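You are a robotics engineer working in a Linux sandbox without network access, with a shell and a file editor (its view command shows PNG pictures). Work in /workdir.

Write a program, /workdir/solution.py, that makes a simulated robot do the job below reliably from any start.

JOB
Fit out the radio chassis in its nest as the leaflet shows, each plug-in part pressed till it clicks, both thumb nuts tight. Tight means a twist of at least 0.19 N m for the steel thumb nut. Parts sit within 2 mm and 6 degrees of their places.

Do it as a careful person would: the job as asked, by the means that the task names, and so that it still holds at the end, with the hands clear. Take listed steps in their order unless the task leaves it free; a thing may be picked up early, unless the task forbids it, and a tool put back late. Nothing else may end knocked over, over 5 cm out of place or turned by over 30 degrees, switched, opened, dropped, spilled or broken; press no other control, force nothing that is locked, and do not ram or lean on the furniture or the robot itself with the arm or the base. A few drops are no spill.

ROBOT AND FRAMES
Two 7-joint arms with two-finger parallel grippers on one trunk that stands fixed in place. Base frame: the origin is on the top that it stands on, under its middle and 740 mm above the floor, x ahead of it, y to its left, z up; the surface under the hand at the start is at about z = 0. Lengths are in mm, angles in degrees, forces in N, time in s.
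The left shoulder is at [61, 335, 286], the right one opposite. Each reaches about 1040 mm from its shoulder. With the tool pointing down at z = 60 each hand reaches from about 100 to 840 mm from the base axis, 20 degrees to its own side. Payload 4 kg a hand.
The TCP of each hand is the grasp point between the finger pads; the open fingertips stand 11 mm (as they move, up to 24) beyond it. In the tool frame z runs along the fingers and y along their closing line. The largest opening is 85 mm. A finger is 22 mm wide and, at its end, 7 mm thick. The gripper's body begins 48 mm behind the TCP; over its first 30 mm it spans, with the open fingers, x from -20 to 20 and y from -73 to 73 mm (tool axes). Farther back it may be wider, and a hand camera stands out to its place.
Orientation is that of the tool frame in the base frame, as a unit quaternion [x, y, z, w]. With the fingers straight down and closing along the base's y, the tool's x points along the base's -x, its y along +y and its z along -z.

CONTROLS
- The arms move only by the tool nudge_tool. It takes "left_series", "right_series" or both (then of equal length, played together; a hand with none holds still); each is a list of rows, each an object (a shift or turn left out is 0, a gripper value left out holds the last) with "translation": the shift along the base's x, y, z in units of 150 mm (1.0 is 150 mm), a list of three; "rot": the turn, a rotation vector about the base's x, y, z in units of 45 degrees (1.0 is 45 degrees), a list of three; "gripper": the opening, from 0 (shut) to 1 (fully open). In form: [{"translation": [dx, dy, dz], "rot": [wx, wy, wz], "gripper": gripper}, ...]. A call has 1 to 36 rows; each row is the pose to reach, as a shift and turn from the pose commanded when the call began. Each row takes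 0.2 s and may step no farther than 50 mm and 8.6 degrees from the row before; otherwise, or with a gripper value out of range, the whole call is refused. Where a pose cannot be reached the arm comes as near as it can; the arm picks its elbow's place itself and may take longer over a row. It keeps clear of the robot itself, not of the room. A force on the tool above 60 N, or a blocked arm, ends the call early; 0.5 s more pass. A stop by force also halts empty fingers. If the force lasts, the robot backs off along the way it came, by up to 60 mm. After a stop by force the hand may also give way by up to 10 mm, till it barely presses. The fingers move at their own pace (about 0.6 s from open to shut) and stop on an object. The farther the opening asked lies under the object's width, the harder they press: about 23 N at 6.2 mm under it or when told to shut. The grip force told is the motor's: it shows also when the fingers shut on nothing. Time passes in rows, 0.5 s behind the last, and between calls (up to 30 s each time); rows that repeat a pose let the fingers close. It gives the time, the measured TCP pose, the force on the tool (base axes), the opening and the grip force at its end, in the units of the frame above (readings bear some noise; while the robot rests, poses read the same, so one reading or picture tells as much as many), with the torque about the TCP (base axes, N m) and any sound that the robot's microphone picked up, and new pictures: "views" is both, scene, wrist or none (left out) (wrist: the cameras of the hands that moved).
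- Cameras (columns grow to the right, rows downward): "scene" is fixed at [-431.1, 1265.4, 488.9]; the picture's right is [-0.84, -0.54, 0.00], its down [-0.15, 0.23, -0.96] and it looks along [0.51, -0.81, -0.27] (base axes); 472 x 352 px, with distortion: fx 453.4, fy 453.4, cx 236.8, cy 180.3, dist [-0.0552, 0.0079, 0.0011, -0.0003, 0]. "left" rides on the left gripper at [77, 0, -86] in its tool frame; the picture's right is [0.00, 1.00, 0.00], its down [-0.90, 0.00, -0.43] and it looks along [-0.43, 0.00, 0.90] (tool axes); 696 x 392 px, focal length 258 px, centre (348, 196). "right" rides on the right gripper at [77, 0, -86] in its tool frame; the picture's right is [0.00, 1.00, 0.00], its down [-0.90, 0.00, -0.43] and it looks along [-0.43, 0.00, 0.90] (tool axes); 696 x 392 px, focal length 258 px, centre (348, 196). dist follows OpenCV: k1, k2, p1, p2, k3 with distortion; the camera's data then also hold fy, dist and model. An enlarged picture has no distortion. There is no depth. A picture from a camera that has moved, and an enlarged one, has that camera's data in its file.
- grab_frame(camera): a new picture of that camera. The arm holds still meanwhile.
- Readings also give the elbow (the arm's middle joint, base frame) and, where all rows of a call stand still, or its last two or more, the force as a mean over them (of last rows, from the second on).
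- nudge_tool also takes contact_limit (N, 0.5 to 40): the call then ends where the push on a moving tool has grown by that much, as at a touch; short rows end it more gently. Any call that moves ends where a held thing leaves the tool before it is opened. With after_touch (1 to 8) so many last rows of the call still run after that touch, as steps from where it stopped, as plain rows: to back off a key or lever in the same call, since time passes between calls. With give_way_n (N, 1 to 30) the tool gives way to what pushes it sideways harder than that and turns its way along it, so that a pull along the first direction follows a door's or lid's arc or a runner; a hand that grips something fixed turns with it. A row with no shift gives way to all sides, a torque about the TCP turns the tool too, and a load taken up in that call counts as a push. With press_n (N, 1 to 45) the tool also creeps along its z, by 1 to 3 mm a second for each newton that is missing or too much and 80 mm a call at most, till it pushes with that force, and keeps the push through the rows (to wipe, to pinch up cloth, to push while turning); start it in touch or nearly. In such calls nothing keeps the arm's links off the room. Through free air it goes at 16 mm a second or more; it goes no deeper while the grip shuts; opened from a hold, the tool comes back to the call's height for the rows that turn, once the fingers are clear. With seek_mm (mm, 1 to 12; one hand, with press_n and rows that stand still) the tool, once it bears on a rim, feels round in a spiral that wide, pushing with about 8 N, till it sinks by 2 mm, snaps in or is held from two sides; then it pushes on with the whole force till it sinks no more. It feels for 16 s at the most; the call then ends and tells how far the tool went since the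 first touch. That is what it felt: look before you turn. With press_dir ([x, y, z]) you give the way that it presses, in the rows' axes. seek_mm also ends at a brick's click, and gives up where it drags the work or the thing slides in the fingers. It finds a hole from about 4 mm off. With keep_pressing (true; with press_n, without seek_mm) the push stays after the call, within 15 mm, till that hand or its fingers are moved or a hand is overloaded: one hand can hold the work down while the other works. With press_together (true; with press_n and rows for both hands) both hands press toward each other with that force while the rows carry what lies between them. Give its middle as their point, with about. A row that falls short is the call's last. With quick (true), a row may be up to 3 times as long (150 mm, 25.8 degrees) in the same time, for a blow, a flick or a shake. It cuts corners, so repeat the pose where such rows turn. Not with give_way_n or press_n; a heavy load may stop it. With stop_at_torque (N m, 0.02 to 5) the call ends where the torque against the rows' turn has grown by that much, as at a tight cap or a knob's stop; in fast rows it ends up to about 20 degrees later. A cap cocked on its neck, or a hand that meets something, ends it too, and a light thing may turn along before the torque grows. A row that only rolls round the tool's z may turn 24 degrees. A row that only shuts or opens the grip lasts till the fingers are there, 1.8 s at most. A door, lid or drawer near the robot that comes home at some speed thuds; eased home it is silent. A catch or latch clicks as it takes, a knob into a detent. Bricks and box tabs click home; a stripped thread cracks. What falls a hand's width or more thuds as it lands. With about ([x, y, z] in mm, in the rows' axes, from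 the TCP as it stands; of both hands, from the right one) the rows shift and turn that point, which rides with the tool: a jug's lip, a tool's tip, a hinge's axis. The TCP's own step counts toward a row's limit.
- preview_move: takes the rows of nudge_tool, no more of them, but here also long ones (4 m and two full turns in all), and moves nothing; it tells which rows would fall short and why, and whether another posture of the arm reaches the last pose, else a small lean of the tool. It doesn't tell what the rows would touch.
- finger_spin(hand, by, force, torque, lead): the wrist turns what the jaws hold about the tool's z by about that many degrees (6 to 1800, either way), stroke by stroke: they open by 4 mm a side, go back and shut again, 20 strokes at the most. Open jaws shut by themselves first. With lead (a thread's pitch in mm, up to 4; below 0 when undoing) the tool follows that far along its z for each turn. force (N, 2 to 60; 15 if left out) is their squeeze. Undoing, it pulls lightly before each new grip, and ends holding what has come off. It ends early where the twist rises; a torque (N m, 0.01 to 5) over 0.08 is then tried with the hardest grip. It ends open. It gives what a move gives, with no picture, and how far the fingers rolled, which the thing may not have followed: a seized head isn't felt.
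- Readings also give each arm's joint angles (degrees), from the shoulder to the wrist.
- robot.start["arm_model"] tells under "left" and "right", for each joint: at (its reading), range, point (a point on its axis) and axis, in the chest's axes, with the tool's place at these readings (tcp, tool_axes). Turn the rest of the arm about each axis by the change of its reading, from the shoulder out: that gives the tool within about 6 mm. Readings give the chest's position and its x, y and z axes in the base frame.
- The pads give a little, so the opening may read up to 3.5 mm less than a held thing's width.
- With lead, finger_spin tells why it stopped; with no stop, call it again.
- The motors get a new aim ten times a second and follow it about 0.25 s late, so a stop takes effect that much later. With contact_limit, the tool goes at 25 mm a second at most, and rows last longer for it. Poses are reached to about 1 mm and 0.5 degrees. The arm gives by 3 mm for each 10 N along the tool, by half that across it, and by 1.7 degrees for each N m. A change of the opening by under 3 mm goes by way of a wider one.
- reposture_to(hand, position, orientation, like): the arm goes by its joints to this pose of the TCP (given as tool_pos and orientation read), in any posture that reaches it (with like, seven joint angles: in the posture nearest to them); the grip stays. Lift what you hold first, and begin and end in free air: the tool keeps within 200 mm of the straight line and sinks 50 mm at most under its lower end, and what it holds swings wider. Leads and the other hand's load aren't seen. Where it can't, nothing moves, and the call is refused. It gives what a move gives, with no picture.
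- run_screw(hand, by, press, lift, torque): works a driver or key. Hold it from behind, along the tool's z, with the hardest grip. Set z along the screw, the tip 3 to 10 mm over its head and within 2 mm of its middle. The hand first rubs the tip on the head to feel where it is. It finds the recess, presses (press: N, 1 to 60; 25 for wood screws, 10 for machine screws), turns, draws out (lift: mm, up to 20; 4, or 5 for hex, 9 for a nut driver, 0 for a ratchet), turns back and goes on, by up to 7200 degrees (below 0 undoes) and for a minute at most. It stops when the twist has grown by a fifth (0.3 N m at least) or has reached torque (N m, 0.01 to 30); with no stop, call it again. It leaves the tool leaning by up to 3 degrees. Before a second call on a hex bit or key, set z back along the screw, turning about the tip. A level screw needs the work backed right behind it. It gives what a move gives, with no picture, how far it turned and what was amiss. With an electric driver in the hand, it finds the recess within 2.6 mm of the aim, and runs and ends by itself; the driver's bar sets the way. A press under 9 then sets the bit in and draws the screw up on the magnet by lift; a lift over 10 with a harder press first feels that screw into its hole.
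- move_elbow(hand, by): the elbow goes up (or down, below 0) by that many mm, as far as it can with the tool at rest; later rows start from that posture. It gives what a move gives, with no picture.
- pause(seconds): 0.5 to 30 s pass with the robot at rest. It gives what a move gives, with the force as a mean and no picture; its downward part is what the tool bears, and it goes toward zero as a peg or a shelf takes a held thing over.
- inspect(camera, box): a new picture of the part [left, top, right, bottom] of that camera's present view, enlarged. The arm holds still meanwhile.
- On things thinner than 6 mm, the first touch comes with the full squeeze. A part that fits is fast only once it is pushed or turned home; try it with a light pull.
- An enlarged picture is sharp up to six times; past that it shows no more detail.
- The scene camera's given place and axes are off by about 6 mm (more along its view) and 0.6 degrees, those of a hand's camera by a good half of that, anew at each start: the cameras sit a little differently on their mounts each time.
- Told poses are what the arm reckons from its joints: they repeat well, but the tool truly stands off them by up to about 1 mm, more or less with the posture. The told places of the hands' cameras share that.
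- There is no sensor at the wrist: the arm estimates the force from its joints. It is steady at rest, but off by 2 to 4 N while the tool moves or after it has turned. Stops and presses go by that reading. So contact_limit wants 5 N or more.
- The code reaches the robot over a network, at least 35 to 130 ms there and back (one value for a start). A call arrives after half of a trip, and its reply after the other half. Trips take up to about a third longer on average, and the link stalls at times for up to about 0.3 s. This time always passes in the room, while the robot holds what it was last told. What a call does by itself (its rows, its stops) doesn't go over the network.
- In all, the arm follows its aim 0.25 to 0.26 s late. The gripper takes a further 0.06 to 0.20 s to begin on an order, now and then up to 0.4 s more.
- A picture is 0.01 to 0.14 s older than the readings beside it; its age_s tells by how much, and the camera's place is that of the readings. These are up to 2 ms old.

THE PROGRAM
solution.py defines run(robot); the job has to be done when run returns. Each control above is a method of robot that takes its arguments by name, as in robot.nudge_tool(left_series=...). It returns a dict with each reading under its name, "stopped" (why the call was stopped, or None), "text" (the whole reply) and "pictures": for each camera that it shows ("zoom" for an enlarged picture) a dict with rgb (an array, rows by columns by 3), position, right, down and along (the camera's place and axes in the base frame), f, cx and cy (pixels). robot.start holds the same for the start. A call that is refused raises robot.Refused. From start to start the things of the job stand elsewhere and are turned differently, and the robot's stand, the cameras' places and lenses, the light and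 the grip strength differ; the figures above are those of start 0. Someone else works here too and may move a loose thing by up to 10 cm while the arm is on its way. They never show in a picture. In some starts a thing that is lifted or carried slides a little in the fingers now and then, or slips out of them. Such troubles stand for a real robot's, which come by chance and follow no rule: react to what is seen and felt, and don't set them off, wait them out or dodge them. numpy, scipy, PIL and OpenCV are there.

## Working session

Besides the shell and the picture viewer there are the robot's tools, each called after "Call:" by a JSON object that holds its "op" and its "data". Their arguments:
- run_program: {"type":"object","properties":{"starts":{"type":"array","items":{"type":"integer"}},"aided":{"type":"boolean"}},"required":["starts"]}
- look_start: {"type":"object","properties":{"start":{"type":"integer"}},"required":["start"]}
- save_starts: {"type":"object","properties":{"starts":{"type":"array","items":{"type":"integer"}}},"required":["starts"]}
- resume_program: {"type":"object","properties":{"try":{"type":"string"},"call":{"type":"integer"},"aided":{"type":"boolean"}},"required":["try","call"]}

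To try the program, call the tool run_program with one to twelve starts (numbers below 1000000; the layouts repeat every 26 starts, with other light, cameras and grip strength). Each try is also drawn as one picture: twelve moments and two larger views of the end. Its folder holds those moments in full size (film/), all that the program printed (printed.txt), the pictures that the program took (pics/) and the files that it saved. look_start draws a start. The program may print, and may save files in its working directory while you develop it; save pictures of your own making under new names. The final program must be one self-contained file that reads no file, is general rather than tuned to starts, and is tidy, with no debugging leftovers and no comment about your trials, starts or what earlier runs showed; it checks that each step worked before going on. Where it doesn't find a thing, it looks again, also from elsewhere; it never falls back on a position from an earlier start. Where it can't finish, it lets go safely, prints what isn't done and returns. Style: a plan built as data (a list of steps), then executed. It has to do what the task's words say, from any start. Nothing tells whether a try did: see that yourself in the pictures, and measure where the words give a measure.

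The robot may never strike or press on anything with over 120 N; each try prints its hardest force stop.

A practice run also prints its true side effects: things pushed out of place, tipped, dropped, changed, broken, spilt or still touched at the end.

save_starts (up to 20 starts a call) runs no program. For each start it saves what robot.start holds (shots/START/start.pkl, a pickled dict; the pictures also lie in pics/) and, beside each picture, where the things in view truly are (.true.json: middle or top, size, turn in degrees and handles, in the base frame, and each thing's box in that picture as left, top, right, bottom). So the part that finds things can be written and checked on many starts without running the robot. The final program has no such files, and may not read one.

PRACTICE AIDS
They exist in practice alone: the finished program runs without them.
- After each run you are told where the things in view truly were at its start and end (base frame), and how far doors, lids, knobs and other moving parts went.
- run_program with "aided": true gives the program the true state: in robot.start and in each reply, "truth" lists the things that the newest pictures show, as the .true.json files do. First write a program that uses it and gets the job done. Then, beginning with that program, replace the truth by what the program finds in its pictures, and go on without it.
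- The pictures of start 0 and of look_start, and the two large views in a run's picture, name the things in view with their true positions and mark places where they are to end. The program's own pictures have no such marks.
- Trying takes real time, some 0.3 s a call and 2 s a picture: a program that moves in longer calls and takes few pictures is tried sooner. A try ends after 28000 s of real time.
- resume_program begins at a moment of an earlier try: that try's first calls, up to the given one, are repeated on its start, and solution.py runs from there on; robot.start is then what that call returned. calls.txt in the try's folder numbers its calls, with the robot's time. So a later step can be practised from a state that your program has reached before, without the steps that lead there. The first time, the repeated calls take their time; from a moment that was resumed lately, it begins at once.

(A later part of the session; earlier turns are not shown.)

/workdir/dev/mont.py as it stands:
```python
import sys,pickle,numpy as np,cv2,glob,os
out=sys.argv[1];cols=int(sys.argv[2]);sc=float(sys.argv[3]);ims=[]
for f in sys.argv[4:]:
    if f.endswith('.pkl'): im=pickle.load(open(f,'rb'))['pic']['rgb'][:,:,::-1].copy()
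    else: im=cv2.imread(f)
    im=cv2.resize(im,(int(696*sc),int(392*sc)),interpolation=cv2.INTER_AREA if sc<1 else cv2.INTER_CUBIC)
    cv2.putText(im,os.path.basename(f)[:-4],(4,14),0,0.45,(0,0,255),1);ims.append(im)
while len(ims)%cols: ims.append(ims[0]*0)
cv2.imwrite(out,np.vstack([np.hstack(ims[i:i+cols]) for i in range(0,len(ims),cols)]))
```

View /workdir/runs/046_start250/film.png

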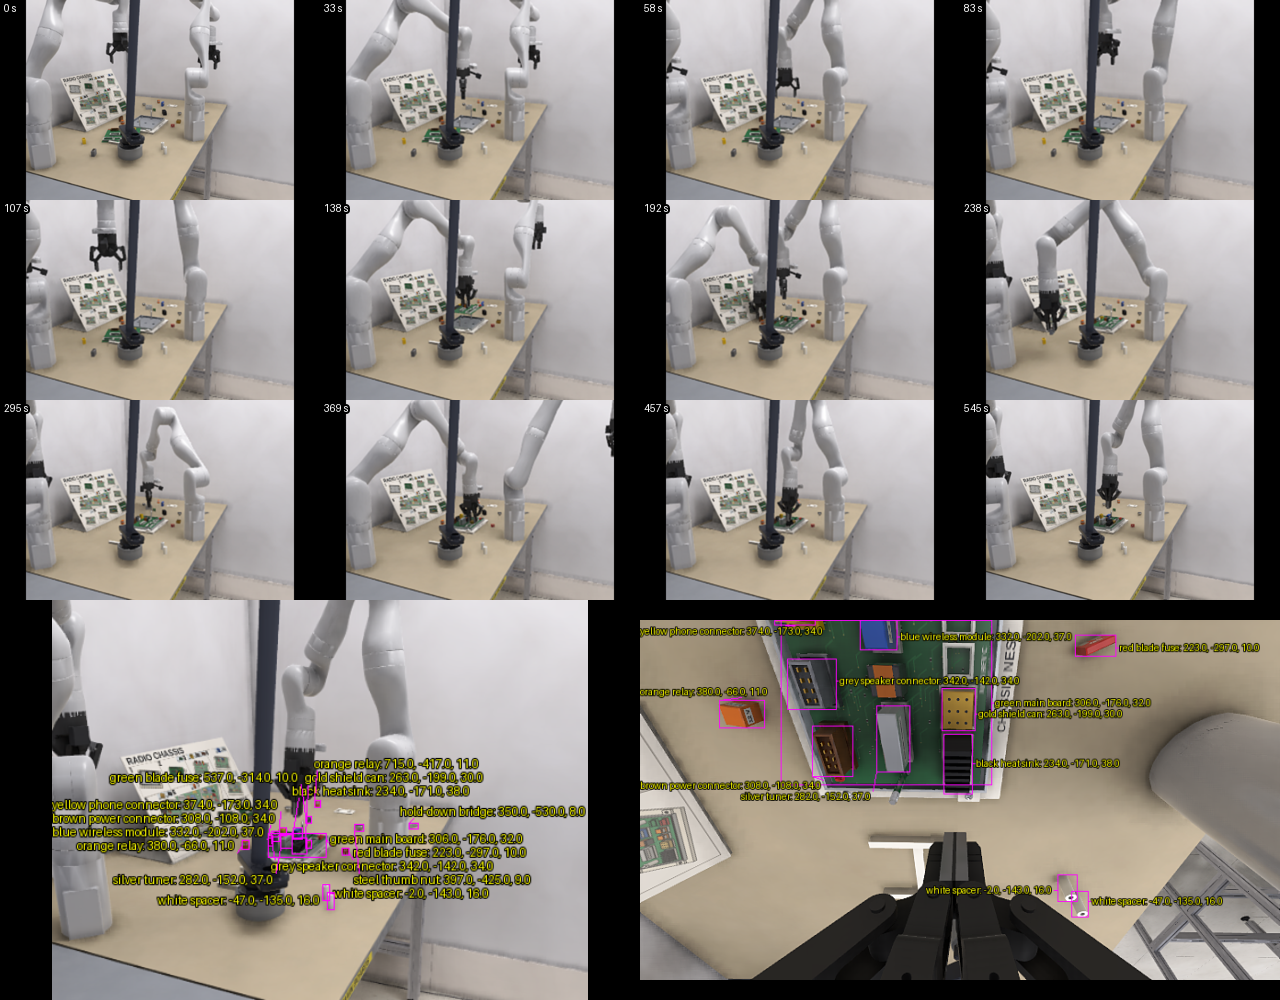

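```bash
cd /workdir && cat /tmp/mont.py; python3 /tmp/mont.py runs/046_start250 210 218 235 247 259; ls runs/046_start250/pics | tail -22; cat src/g_*.py | head -330
```

```text
import sys
from PIL import Image, ImageDraw
d=sys.argv[1]; names=sys.argv[2:]
import glob
W,H=420,300; cols=4
ims=[glob.glob(f'{d}/pics/{n}_*.png')[0] for n in names]
M=Image.new('RGB',(W*cols,H*((len(ims)+cols-1)//cols)))
for i,p in enumerate(ims):
    im=Image.open(p).convert('RGB'); im.thumbnail((W,H)); ImageDraw.Draw(im).text((3,3),p.split('/')[-1],fill=(255,0,0)); M.paste(im,(i%cols*W,i//cols*H))
M.save('/workdir/pics/m.png')
229_zoom.json
229_zoom.png
236_zoom.json
236_zoom.png
243_zoom.json
243_zoom.png
247_zoom.json
247_zoom.png
256_zoom.json
256_zoom.png
274_zoom.json
274_zoom.png
287_zoom.json
287_zoom.png
300_zoom.json
300_zoom.png
313_zoom.json
313_zoom.png
325_zoom.json
325_zoom.png
338_zoom.json
338_zoom.png


# ---------------------------------------------------------------- finding things in pictures

def bench_tint(view):
    """The warmest of the common colours on the surface in front of the robot, whatever the camera's cast."""
    places = view.on_plane(view.pixels()[::3, ::3], 0)
    ahead = (abs(places[..., 0] - 280) < 280) & (abs(places[..., 1]) < 620) & (view.hidden[::3, ::3] == 0)
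    tints = tint_of(view.soft[::3, ::3])[ahead]
    tints = tints[tints[:, 2] > np.median(tints[:, 2]) - 0.5]
    if not len(tints):
        raise Trouble("the bench is not in view")
    seeds = tints[::1 + len(tints) // 300]
    groups = cdist(seeds[:, :2], tints[:, :2]) < 0.04
    sizes, warmth = groups.sum(1), seeds[:, 0] - seeds[:, 1]
    warm = warmth > warmth[sizes > 0.3 * sizes.max()].max() - 0.08
    return np.median(tints[groups[(sizes * warm).argmax()]], 0)


def bench_evidence(view, points):
    """1 where a point shows as bare bench, -1 where it shows as something else, 0 where it does not show."""
    pixels = view.project(points)
    return np.where(view.shows(pixels) & ((points - view.eye) @ view.pose[:3, 2] > 50),
                    view.read(view.bare, pixels) * 2 - 1, 0)


def find_bench(views):
    """The bench's pose: the rectangle of its size that holds the most of its colour; near, steep views count most."""
    line = np.arange(-1100, 1101, 10.0)
    grid = np.stack(np.meshgrid(line + 250, line, [0.0], indexing="ij"), -1)[:, :, 0]
    weights = [np.minimum(1, 1500 * view.eye[2] / ((grid - view.eye) ** 2).sum(-1)) for view in views]
    evidence = np.float32([bench_evidence(view, grid) for view in views] * np.array(weights))
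    bare = cv2.morphologyEx(evidence.max(0).clip(0, 1), cv2.MORPH_OPEN, np.ones((3, 3)))
    covered = -evidence.min(0).clip(-1, 0)
    worth = np.maximum(bare - 0.4 * covered, -0.1 * covered)
    found = []
    for yaw in np.arange(-80, 80.1, 0.5):
        turned = cv2.warpAffine(worth, cv2.getRotationMatrix2D((110, 110), -yaw, 1), worth.shape)
        sums = cv2.boxFilter(turned, -1, (BENCH_SIZE[::-1] // 10 + 1).astype(int),
                             normalize=False, borderType=cv2.BORDER_CONSTANT)
        found.append((sums.max(), yaw, *line[list(np.unravel_index(sums.argmax(), sums.shape))]))
    _, yaw, x, y = max(found)
    return at(250, 0, 0, yaw) @ at(x, y)


def on_bench(bench, points, inset=0.0):
    return (np.abs(apply(inverse(bench), points)[..., :2]) < BENCH_SIZE / 2 - inset).all(-1)


def leaflet_shape():
    shape, face = Shape(8.0), unit((0, -264, 135))
    for a, b in zip(LEAFLET_SHEET, np.roll(LEAFLET_SHEET, 1, 0)):
        shape.line(a, b, face, unit((a + b) / 2 - LEAFLET_SHEET.mean(0)), -1)
    return shape


LEAFLET, BENCH = leaflet_shape(), Shape(16.0).rect(0, 0, *BENCH_SIZE, 0, 1)


def find_leaflet(views, bench):
    """The leaflet's pose: where a sheet that faces the robot has bare bench just outside its edges alone."""
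    edge, out = LEAFLET.rows[::2, :3], LEAFLET.rows[::2, 9:12]
    rings = np.stack([np.maximum(edge + 12 * out, [-999, -999, 0]) - 6 * Y, edge - 8 * out, edge - 30 * out])
    guesses = [bench @ at(*guess)
               for guess in itertools.product(range(180, 321, 8), range(-300, 301, 10), [0], range(-108, -71, 3))]
    batches = (np.array([apply(guess, rings) for guess in batch]) for batch in np.array_split(guesses, 40))
    scores = [sum((bench_evidence(view, points) > 0).sum(2) @ [1, -1, -1] for view in views) for points in batches]
    return guesses[np.concatenate(scores).argmax()]


def true_up(silhouettes, shape, pose):
    """The pose of the bench or the leaflet, fitted to the borders of the bare bench."""
    return refine(silhouettes, shape, pose, (10, 10, 0.01, 0.01, 0.01, 2), (24, 16, 10, 6))[0]


WHITE = (-0.07, 0.18)


def resemblance(tints, kind):
    """How like a kind's colour each tint is, from 0 to 1; glare weakens a colour but keeps its hue."""
    red, blue = np.subtract(kind.tint[:2], WHITE)
    strength = np.hypot(red, blue)
    axes = at(yaw=np.degrees(np.arctan2(blue, red)))[:3, :3] / [0.085 + 0.28 * strength, 0.075 + 0.08 * strength, 0.42]
    return np.exp(-0.5 * (((tints - np.float32(kind.tint)) @ np.float32(axes)) ** 2).sum(-1))


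def top_points(kind, pose):
    """Points spread over the upper face of a thing."""
    x, y, length, width, low, high = max(kind.blocks, key=lambda block: block[2] * block[3])
    half = np.array([length, width, high - low]) / 2
    up = np.abs(pose[2, :3]).argmax()
    lines = [np.linspace(-0.7, 0.7, 9) * half[k] if k != up else [np.sign(pose[2, k]) * half[k]] for k in range(3)]
    return apply(pose @ at(x, y, (low + high) / 2), list(itertools.product(*lines)))


def filled(view, kind, pose):
    """The share of a thing's top that shows in its colour; 0 if too little of it shows."""
    pixels = view.project(top_points(kind, pose))
    pixels = pixels[view.shows(pixels)]
    if len(pixels) <= 40:
        return 0.0
    return ((resemblance(view.read(view.tints, pixels), kind) > 0.1) & ~view.read(view.bare, pixels)).mean()


def apartness(view, kind, pose):
    """From 0 to 1, how bare a narrow ring round a thing is; more of its own colour there counts most against it."""
    points = apply(pose, kind.hull)
    ring = (view.cover(points, 5) > view.cover(points, 2)) & (view.hidden == 0)
    if not ring.any():
        return 0.0
    odd = ~view.bare[ring]
    return (1 - 0.6 * odd.mean()) * (1 - (odd & (resemblance(view.tints[ring], kind) > 0.3)).mean()) ** 3


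def shown(view, kind, pose):
    return view.shows(view.outline(kind.shape_at(pose), pose)[1]).mean()


def settle(views, kind, pose, reach):
    """The exact pose of a thing that rests near a guess, and how well its edges fit there."""
    reaches = [r for r in (8, 5, 3, 2, 1.4, 1, 0.6, 0.4) if 0.8 / views[0].scale(pose[:3, 3]) <= r <= reach] or [reach]
    if kind is BOARD:
        return refine(views, kind.shape, pose, (5, 5, 6, 4, 4, 3), reaches)

    def place(x, _=None):
        return shifted(swung(pose, kind.middle(pose), x[2]), (x[0], x[1], 0))

    slack = (4, 4, 0.01 if kind.round and tilt_of(pose) < 10 else min(8, 400 / kind.size[0]))
    x, quality = fit(views, kind.shape_at(pose), place, slack, reaches)
    return place(x), quality


def judge(view, kind, guess, reach):
    """The (score, pose) for a thing near a guess: by its edges, its colour, and how well it shows."""
    pose, quality = settle([view], kind, guess, reach)
    apart = 1.0 if kind is CHASSIS else apartness(view, kind, pose)
    return quality * np.sqrt(filled(view, kind, pose)) * min(1, shown(view, kind, pose) / 0.9) ** 2 * apart, pose


def could_be(view, kind, pixels):
    """Those of a patch's pixels that have a kind's colour, if the patch may well hold such a thing; or None."""
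    length, width, height = kind.size
    alike = pixels[resemblance(view.read(view.tints, pixels), kind) > 0.15]
    area = view.scale(view.on_plane(pixels.mean(0), 0)) ** -2
    fits = len(alike) * area > 0.1 * length * width and len(pixels) * area < 12 * (length + height) * (width + height)
    return alike.tolist() if fits else None


def recognise(view, kind, blob, up=Z):
    """The best (score, pose) for a thing with that direction up within a patch, given as a layer of the picture."""
    pixels = np.argwhere(blob & ~view.bare & (view.hidden == 0))[:, ::-1]
    alike = len(pixels) and could_be(view, kind, pixels)
    if not alike:
        return 0.0, None
    rest = kind.resting(up)
    *sides, height = np.ptp(apply(rest, kind.hull), axis=0)
    places = view.on_plane(alike[::3], 0.8 * height)
    middle = np.median(places, 0)
    step = np.clip(max(sides) / 40, 1.5, 4)
    radius = np.clip(np.percentile(np.linalg.norm(places - middle, axis=1), 95) - max(sides) / 4, 7 * step, 12 * step)
    yaws = [0] if kind.period(up) == 30 else np.arange(0, kind.period(up), min(10, np.degrees(2.5 * step / max(sides))))
    guesses = [at(*middle[:2], 6 if kind is BOARD else 0, yaw) @ rest for yaw in yaws]
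    return best_of(judge(view, kind, guess, 2 * step)
                   for guess in search([view], kind.shape_at(rest), guesses, radius, step)[:4])


def best_of(results):
    return max(results, key=lambda result: result[0])


def find_again(view, kind, pose):
    """The (score, pose) for a thing that should be at about that pose; of its like turns, the nearest."""
    up = kind.up_at(pose)
    results = []
    for reach in (2, 5):
        near, quality = settle([view], kind, pose, reach)
        results += [judge(view, kind, pose, reach), (0.7 * quality ** 2 * shown(view, kind, near), near)]
    score, found = recognise(view, kind, view.cover(apply(pose, kind.hull), 12) > 0, up)
    score, found = best_of(results + [(score - 0.08, found)])
    if kind.period(up) == 30:
        return score, shifted(pose, (found - pose)[:3, 3])
    likes = [swung(found, kind.middle(found), turn) for turn in range(0, 360, kind.period(up))]
    return score, min(likes, key=lambda like: gap(like, pose)[1])


def markedness(views, kind, pose):
    """How much more a box's faces depart from their own colour where its marks should be than elsewhere."""
    half, marked, plain = np.array(kind.size) / 2, [], []
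    for view, axis, side in itertools.product(views, range(3), (1, -1)):
        lines = [np.arange(1.6 - h, h - 1.5, 0.6) if k != axis else [side * h] for k, h in enumerate(half)]
        points = np.array(list(itertools.product(*lines))) + half * Z
        pixels = view.project(apply(pose, points))
        if side * pose[:3, axis] @ unit(view.eye - apply(pose, points.mean(0))) > 0.2 and view.shows(pixels).all():
            tints = view.read(view.tints, pixels)
            departure = np.linalg.norm(tints - np.median(tints, 0), axis=1)
            inside = Space([block_solid(np.eye(4), *mark) for mark in kind.marks]).distance(points) < 0
            marked += list(departure[inside])
            plain += list(departure[~inside])
    return np.mean(marked) - np.mean(plain) if marked else None


def study(views, kind, near, ups):
    """The (quality, pose) for a thing near a point that views from several sides agree on."""
    region = near + corners(-np.ones(3), np.ones(3)) * (max(kind.size) / 2 + 4)
    found = [recognise(view, kind, view.cover(region, 0) > 0, up) for view in views for up in ups]
    fits = [settle(views, kind, pose, 3)[::-1] for score, pose in found if score > 0.15]
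    quality, pose = best_of(fits + [(0.0, None)])
    if pose is None or len(ups) == 1 or not kind.marks:
        return quality, pose
    frame = at(*kind.middle(pose)[:2], 0, yaw_of(pose @ inverse(kind.resting(kind.up_at(pose)))))
    likes = [settle(views, kind, frame @ at(yaw=turn) @ kind.resting(up), 2)[::-1]
             for up in ups for turn in range(0, kind.symmetry if abs(up[2]) else 360, 90)]
    likes = [like for like in likes if like[0] > quality - 0.15]
    note("likes", [(kind.up_at(p), round(q, 2), markedness(views, kind, p)) for q, p in likes])  # dev

    def credit(like):
        marks = markedness(views, kind, like[1])
        return 0.5 * like[0] + 0.02 * is_upright(like[1]) + (0.04 if marks is None else marks)

    return max(likes, key=credit)


def novelty(view, earlier):
    """Where a view shows a colour that the nearest of some earlier views did not have about that place."""
    if not earlier:
        return True
    before = min(earlier, key=lambda other: np.linalg.norm(other.eye - view.eye))
    pixels = before.project(view.on_plane(view.pixels(), BOARD_LEVEL))
    low, high = (before.read(spread(before.tints, np.ones((5, 5))), pixels) for spread in (cv2.erode, cv2.dilate))
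    return ~before.shows(pixels) | (np.maximum(low - view.tints, view.tints - high) > [0.06, 0.06, 0.12]).any(-1)


def stray_places(views, earlier, kind, middle, space):
    """Points in the free room round a place at which all views show a kind's colour anew, the likeliest first."""
    line = np.arange(-150, 151, 3.0)
    grid = np.stack(np.meshgrid(middle[0] + line, middle[1] + line, np.arange(1.5, 86, 3.0), indexing="ij"), -1)
    signs = []
    for view in views:
        pixels = view.project(grid)
        alike = np.minimum(1, 3 * resemblance(view.tints, kind)) * (~view.bare & novelty(view, earlier))
        signs.append(np.where(view.shows(pixels), view.read(alike, pixels), 0.5))
    agreed = np.mean(signs, 0) ** 3 * (np.max(signs, 0) > 0.5)
    for layer, points in zip(agreed, grid):
        layer[layer > 0.05] *= space.distance(points[layer > 0.05]) > 1.5
    density = gaussian_filter(agreed * (agreed > 0.05), np.median(kind.size) / 9, mode="constant")
    peaks = (density == maximum_filter(density, (5, 5, 60))) & (density > 0.02)
    return grid[peaks][np.argsort(-density[peaks])]


def judge_astray(views, kind, guess, reach, space):
    """The (score, pose) for a thing that lies anyhow near a guess: by its edges, its colour and the room for it."""
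    def place(x, _=None):
        return guess @ at(z=kind.size[2] / 2) @ pose_of(x[:3], x[3:]) @ at(z=-kind.size[2] / 2)

    reaches = [r for r in (12, 8, 5, 3, 3, 2, 2, 1.4, 1, 0.6) if r <= reach]
    x, quality = fit(views, kind.fallen_shape or kind.shape, place,
                     (5, 5, 5, 13, 13, 0.01 if kind.round else 13), reaches)
    pose = place(x)
    if kind.round:
        pose = pose @ at(yaw=np.degrees(np.arctan2(pose[2, 1], pose[2, 0])) - 90)
    body = block_solid(pose, *max(kind.blocks, key=lambda block: block[2] * block[3]))
    inner = apply(body.pose, np.array(list(itertools.product((-0.66, -0.22, 0.22, 0.66), repeat=3))) * body.half)
    pixels = [view.project(inner) for view in views]
    tints = np.vstack([view.read(view.tints, spots[view.shows(spots)]) for view, spots in zip(views, pixels)])
    alike = (resemblance(tints, kind) > 0.1).sum() / max(20, len(tints))
    return quality * np.sqrt(alike) * (space.distance(inner) > -1).mean() ** 2, pose


def study_astray(views, kind, near, space, hunches=()):
    """The best (score, pose) for a thing that lies anyhow at about a point; hunches are poses to try as well."""
    size = max(kind.size)
    step, tick = max(2, size / 22), min(22, 2000 / size)
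    leans = [pose_of(turn=k * tick * at(yaw=yaw)[:3, 0]) for k in range(int(40 / tick) + 1)
             for yaw in np.linspace(0, 360, max(1, 6 * k), endpoint=False)]
    turns = [lean @ at(yaw=yaw) @ kind.resting(up)
             for up in kind.ups if up[2] > -1 or kind.fallen_shape for lean in leans
             for yaw in ([0] if kind.period(up) == 30 else np.arange(0, kind.period(up), min(15, tick)))]
    guesses = [shifted(turn, near - kind.middle(turn)) for turn in turns]
    rises = [rise for rise in np.arange(-4, 3.1) * 2 * step if near[2] + rise > -step]
    guesses = search(views, kind.fallen_shape or kind.shape, guesses, 4 * step, step, rises)
    return best_of(judge_astray(views, kind, guess, 2.1 * step, space) for guess in [*hunches, *guesses[:16]])


def bench_layer(view, bench):
    """The part of the picture that lies within the bench's edges."""
    bare = view.bare & (view.hidden == 0) & on_bench(bench, view.on_plane(view.pixels(), 0), -10)
    bare = cv2.morphologyEx(bare.astype(np.uint8), cv2.MORPH_OPEN, np.ones((5, 5)))
    layer = np.zeros_like(bare)
    if bare.any():
        cv2.fillConvexPoly(layer, cv2.convexHull(cv2.findNonZero(bare)), 1)
    return cv2.erode(layer, np.ones((5, 5))) > 0


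def blobs(view, within):
    """Layers for the patches that are not bare bench, the largest first."""
    odd = cv2.morphologyEx((within & ~view.bare & (view.hidden == 0)).astype(np.uint8), cv2.MORPH_OPEN, np.ones((2, 2)))
    odd = cv2.morphologyEx(odd, cv2.MORPH_CLOSE, np.ones((3, 3)))
    count, labels, stats, middles = cv2.connectedComponentsWithStats(odd)
    areas = {k: stats[k, cv2.CC_STAT_AREA] / view.scale(view.on_plane(middles[k], 10)) ** 2 for k in range(1, count)}
    return [labels == k for k in sorted(areas, key=areas.get, reverse=True) if areas[k] > 60]


def steep(eye, points, angle=42):
    """Whether points are seen from no farther off the vertical than that."""
    return np.linalg.norm((points - eye)[..., :2], axis=-1) < eye[2] * np.tan(np.radians(angle))


def redness(views, point):
    """How red the pictures are round a point."""
    spots = point + np.array(list(itertools.product((-1.5, 0, 1.5), repeat=3)))
    return sum(view.read(view.tints, view.project(spots))[:, 0].max()
               for view in views if view.shows(view.project(point)))Traceback (most recent call last):
  File "/tmp/mont.py", line 6, in <module>
    ims=[glob.glob(f'{d}/pics/{n}_*.png')[0] for n in names]
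         ~~~~~~~~~~~~~~~~~~~~~~~~~~~~~~~~^^^
IndexError: list index out of range
```

View /workdir/pics/m.png

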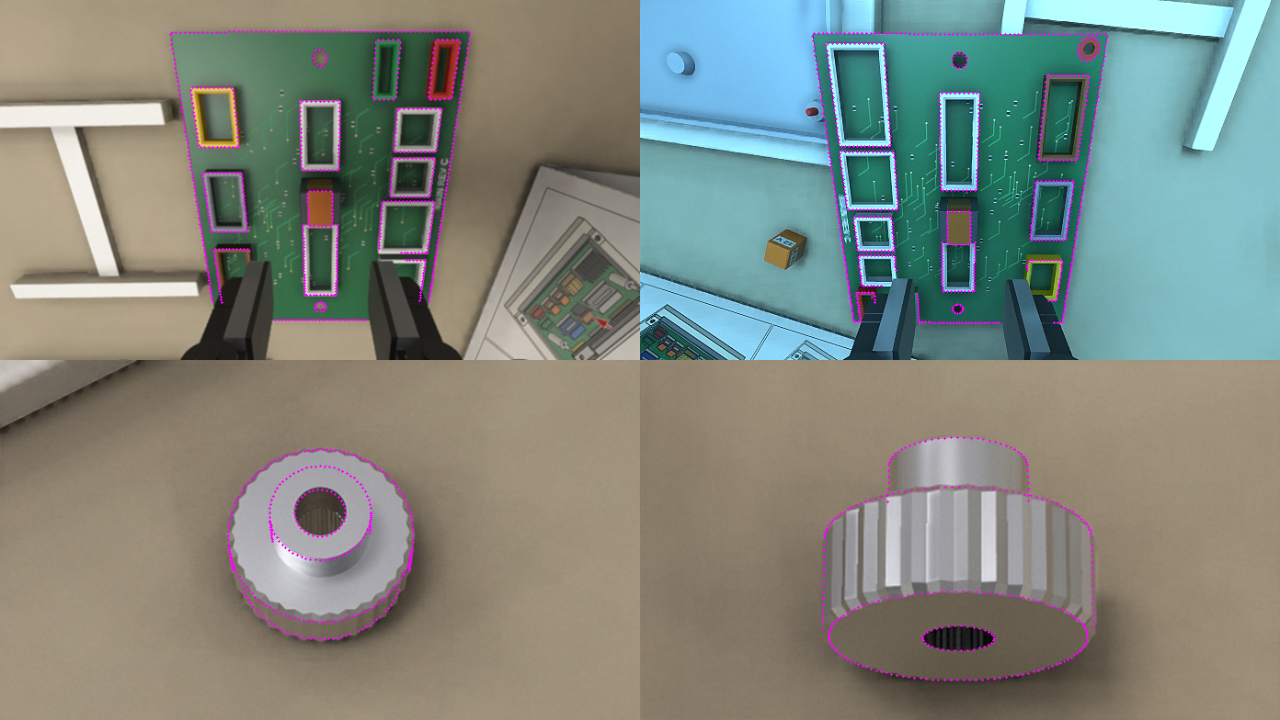

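```bash
cd /workdir && python3 /tmp/mont.py runs/046_start250 243 247 256 274 287 300 325 338; ls src; cat src/h_*.py
```

```text
a_head.py
b_shape.py
c_fit.py
d_parts.py
e_body.py
f_ways.py
g_sight.py
h_arm.py
i_cell.py
j_job.py


# ---------------------------------------------------------------- one arm

class Arm:
    """An arm with its gripper and camera. Its poses are given as its camera sees the room."""

    def __init__(self, robot, side):
        self.robot, self.side = robot, side
        self.mount = np.eye(4)      # how the camera sits off its told place
        self.offsets = []           # the tool's place by the camera's data less its reading
        self.bench = None           # the bench's tint in this camera
        self.chassis = None         # where this arm finds the chassis
        self.sounds = []
        self.refused = []           # the last moves by the joints that the robot would not make
        self.short = False          # whether the last shift went beyond the arm's reach
        self.load = None            # the thing in the fingers,
        self.held = None            # its pose in the tool frame,
        self.least_opening = 0.0    # and the opening under which it is gone
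        self.read(robot.start)
        self.aim = self.reading

    def read(self, reply):
        self.reading = pose_of(reply[f"{self.side}_tool_pos"])
        self.reading[:3, :3] = Rotation.from_quat(reply[f"{self.side}_orientation"]).as_matrix()
        self.joints = np.array(reply[f"{self.side}_joint angles"], float)
        self.opening = reply[f"{self.side}_grip_width"]
        self.stopped = reply["stopped"]
        self.sounds += re.findall(r"snap|click|pop|thud", " ".join(re.findall(r"heard:.*", reply["text"])))

    def call(self, control, **arguments):
        try:
            reply = getattr(self.robot, control)(**arguments)
        except self.robot.Refused as refusal:
            raise Blocked(f"the robot refused a move: {refusal}") from None
        self.read(reply)
        return reply

    @property
    def bias(self):
        return np.mean(self.offsets[-6:], 0) if self.offsets else np.zeros(3)

    @property
    def pose(self):
        return shifted(self.reading, self.bias)

    @property
    def commanded(self):
        return shifted(self.aim, self.bias)

    @property
    def dropped(self):
        return self.load is not None and self.opening < self.least_opening

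    @property
    def clicked(self):
        """Whether a part has been heard to latch, and not to come loose since."""
        return [sound for sound in self.sounds if sound != "thud"][-1:] in (["snap"], ["click"])

    def arrived(self, goal, aimed):
        """Whether the tool has come to its goal, at which the robot may still be aimed; raises if the load is gone."""
        def near():
            distance, angle = gap(self.reading, goal)
            return distance < 2.5 and angle < 2.5

        stopped = self.stopped
        if "left the tool" in (stopped or "") or not stopped and not near():
            self.rest()
        self.aim, self.stopped = goal if not stopped and (aimed or near()) else self.reading, stopped
        if self.dropped:
            raise Trouble(f"the {self.load.kind.name} slipped out of the fingers")
        return not stopped and near()

    def swing(self, pose, joints):
        """Goes to a pose by the joints."""
        goal = shifted(pose, -self.bias)
        try:
            self.call("reposture_to", hand=self.side, position=goal[:3, 3].tolist(),
                      orientation=Rotation.from_matrix(goal[:3, :3]).as_quat().tolist(), like=joints.tolist())
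        except Blocked:
            self.refused = self.refused[-7:] + [np.array([self.joints, joints])]
            raise
        if not self.arrived(goal, False) and (self.stopped or not self.shift(pose, 25)):
            raise Blocked(f"the arm did not reach its posture: {self.stopped}")

    def shift(self, pose, step, opening=None, **limits):
        """Goes straight to a pose, in rows of that length; tells whether it got there."""
        goal = shifted(pose, -self.bias)
        way, turn = goal[:3, 3] - self.aim[:3, 3], turn_of(goal @ inverse(self.aim))
        count = int(np.clip(np.ceil(max(np.linalg.norm(way) / step, np.linalg.norm(turn) / 6)), 1, 35))
        rows = [{"translation": (way * share / 150).tolist(), "rot": (turn * share / 45).tolist()}
                for share in [*np.arange(1, count + 1) / count, 1]]
        if opening is not None:
            rows[0]["gripper"] = opening / 85
        reply = self.call("nudge_tool", **{f"{self.side}_series": rows}, **limits)
        self.short = "out of reach" in reply["text"]
        return self.arrived(goal, not self.short)

    def move(self, pose, step=25.0):
        if not self.shift(pose, step) and (self.stopped or not self.shift(pose, step)):
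            raise Blocked(f"the hand did not reach its place: {self.stopped}")

    def rise(self, height):
        """Goes straight up by that much, or as far as it can."""
        pose = shifted(self.commanded, height * Z)
        if not self.shift(pose, 25):
            self.shift(pose, 25)

    def push(self, pose, force, step):
        """Goes straight down to a pose till it meets that force; tells whether it met anything."""
        if self.shift(pose, step, contact_limit=force):
            return False
        if self.stopped:
            self.aim = shifted(pose, [-self.bias[0], -self.bias[1], self.reading[2, 3] - pose[2, 3]])
        elif self.short:
            raise Blocked("the hand cannot go down far enough")
        return True

    def feel(self, pose, force, step):
        """Like push, but a stop counts only when it comes twice at one height."""
        height = np.inf
        while self.push(pose, force, step):
            if self.reading[2, 3] > height - 0.8:
                return True
            height = self.reading[2, 3]
        return False

    def grip(self, opening):
        self.call("nudge_tool", **{f"{self.side}_series": [{"gripper": opening / 85}] * 3})

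    def rest(self):
        self.call("pause", seconds=0.5)

    def picture(self, points=None):
        """A view from the camera, enlarged to some points if they are given, with the fingers marked."""
        if points is None:
            picture = self.robot.grab_frame(camera=self.side)["pictures"][self.side]
        else:
            local = apply(inverse(self.pose @ CAMERA @ self.mount), points)
            pixels = (PICTURE / 2 + FOCAL_LENGTH * local[:, :2] / np.maximum(local[:, 2:], 10)).clip(0, PICTURE)
            box = np.r_[np.minimum(pixels.min(0), PICTURE - 16),
                        np.maximum(pixels.max(0), pixels.min(0) + 16).clip(0, PICTURE)]
            picture = self.robot.inspect(camera=self.side, box=box.tolist())["pictures"]["zoom"]
        view = View(picture, self.mount)
        self.offsets.append((view.told @ inverse(CAMERA))[:3, 3] - self.reading[:3, 3])
        self.hide_fingers(view)
        return view

    def hide_fingers(self, view):
        tool, tip, half = view.told @ inverse(CAMERA), fingertip(self.opening), self.opening / 2
        for s in (1, -1):
            view.hide(apply(tool, corners((-11.5, s * (half + 0.5), tip - 40), (11.5, s * (half + 9), tip))), 0.5)
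            view.hide(apply(tool, corners((-20, s * (half - 3), tip - 75), (20, s * (half + 32), tip - 38))), 1)
            view.hide(apply(tool, corners((-20, 0, -90), (20, s * (half + 25), -46))), 1)

    def balls(self):
        return body_balls(self.side, self.joints, hand_balls(self.opening))[0]

    def carrying(self):
        """The hand with its load, as balls in the tool frame."""
        hand = hand_balls(self.opening)
        if not self.load:
            return hand
        length, width, _ = self.load.kind.size
        foot = [(x, y, 4) for x in np.linspace(-length / 2, length / 2, 2 + length // 20)
                for y in np.linspace(-width / 2, width / 2, 2 + width // 20)]
        return np.vstack([hand, np.c_[apply(self.held, foot), np.full(len(foot), 4)]])
```

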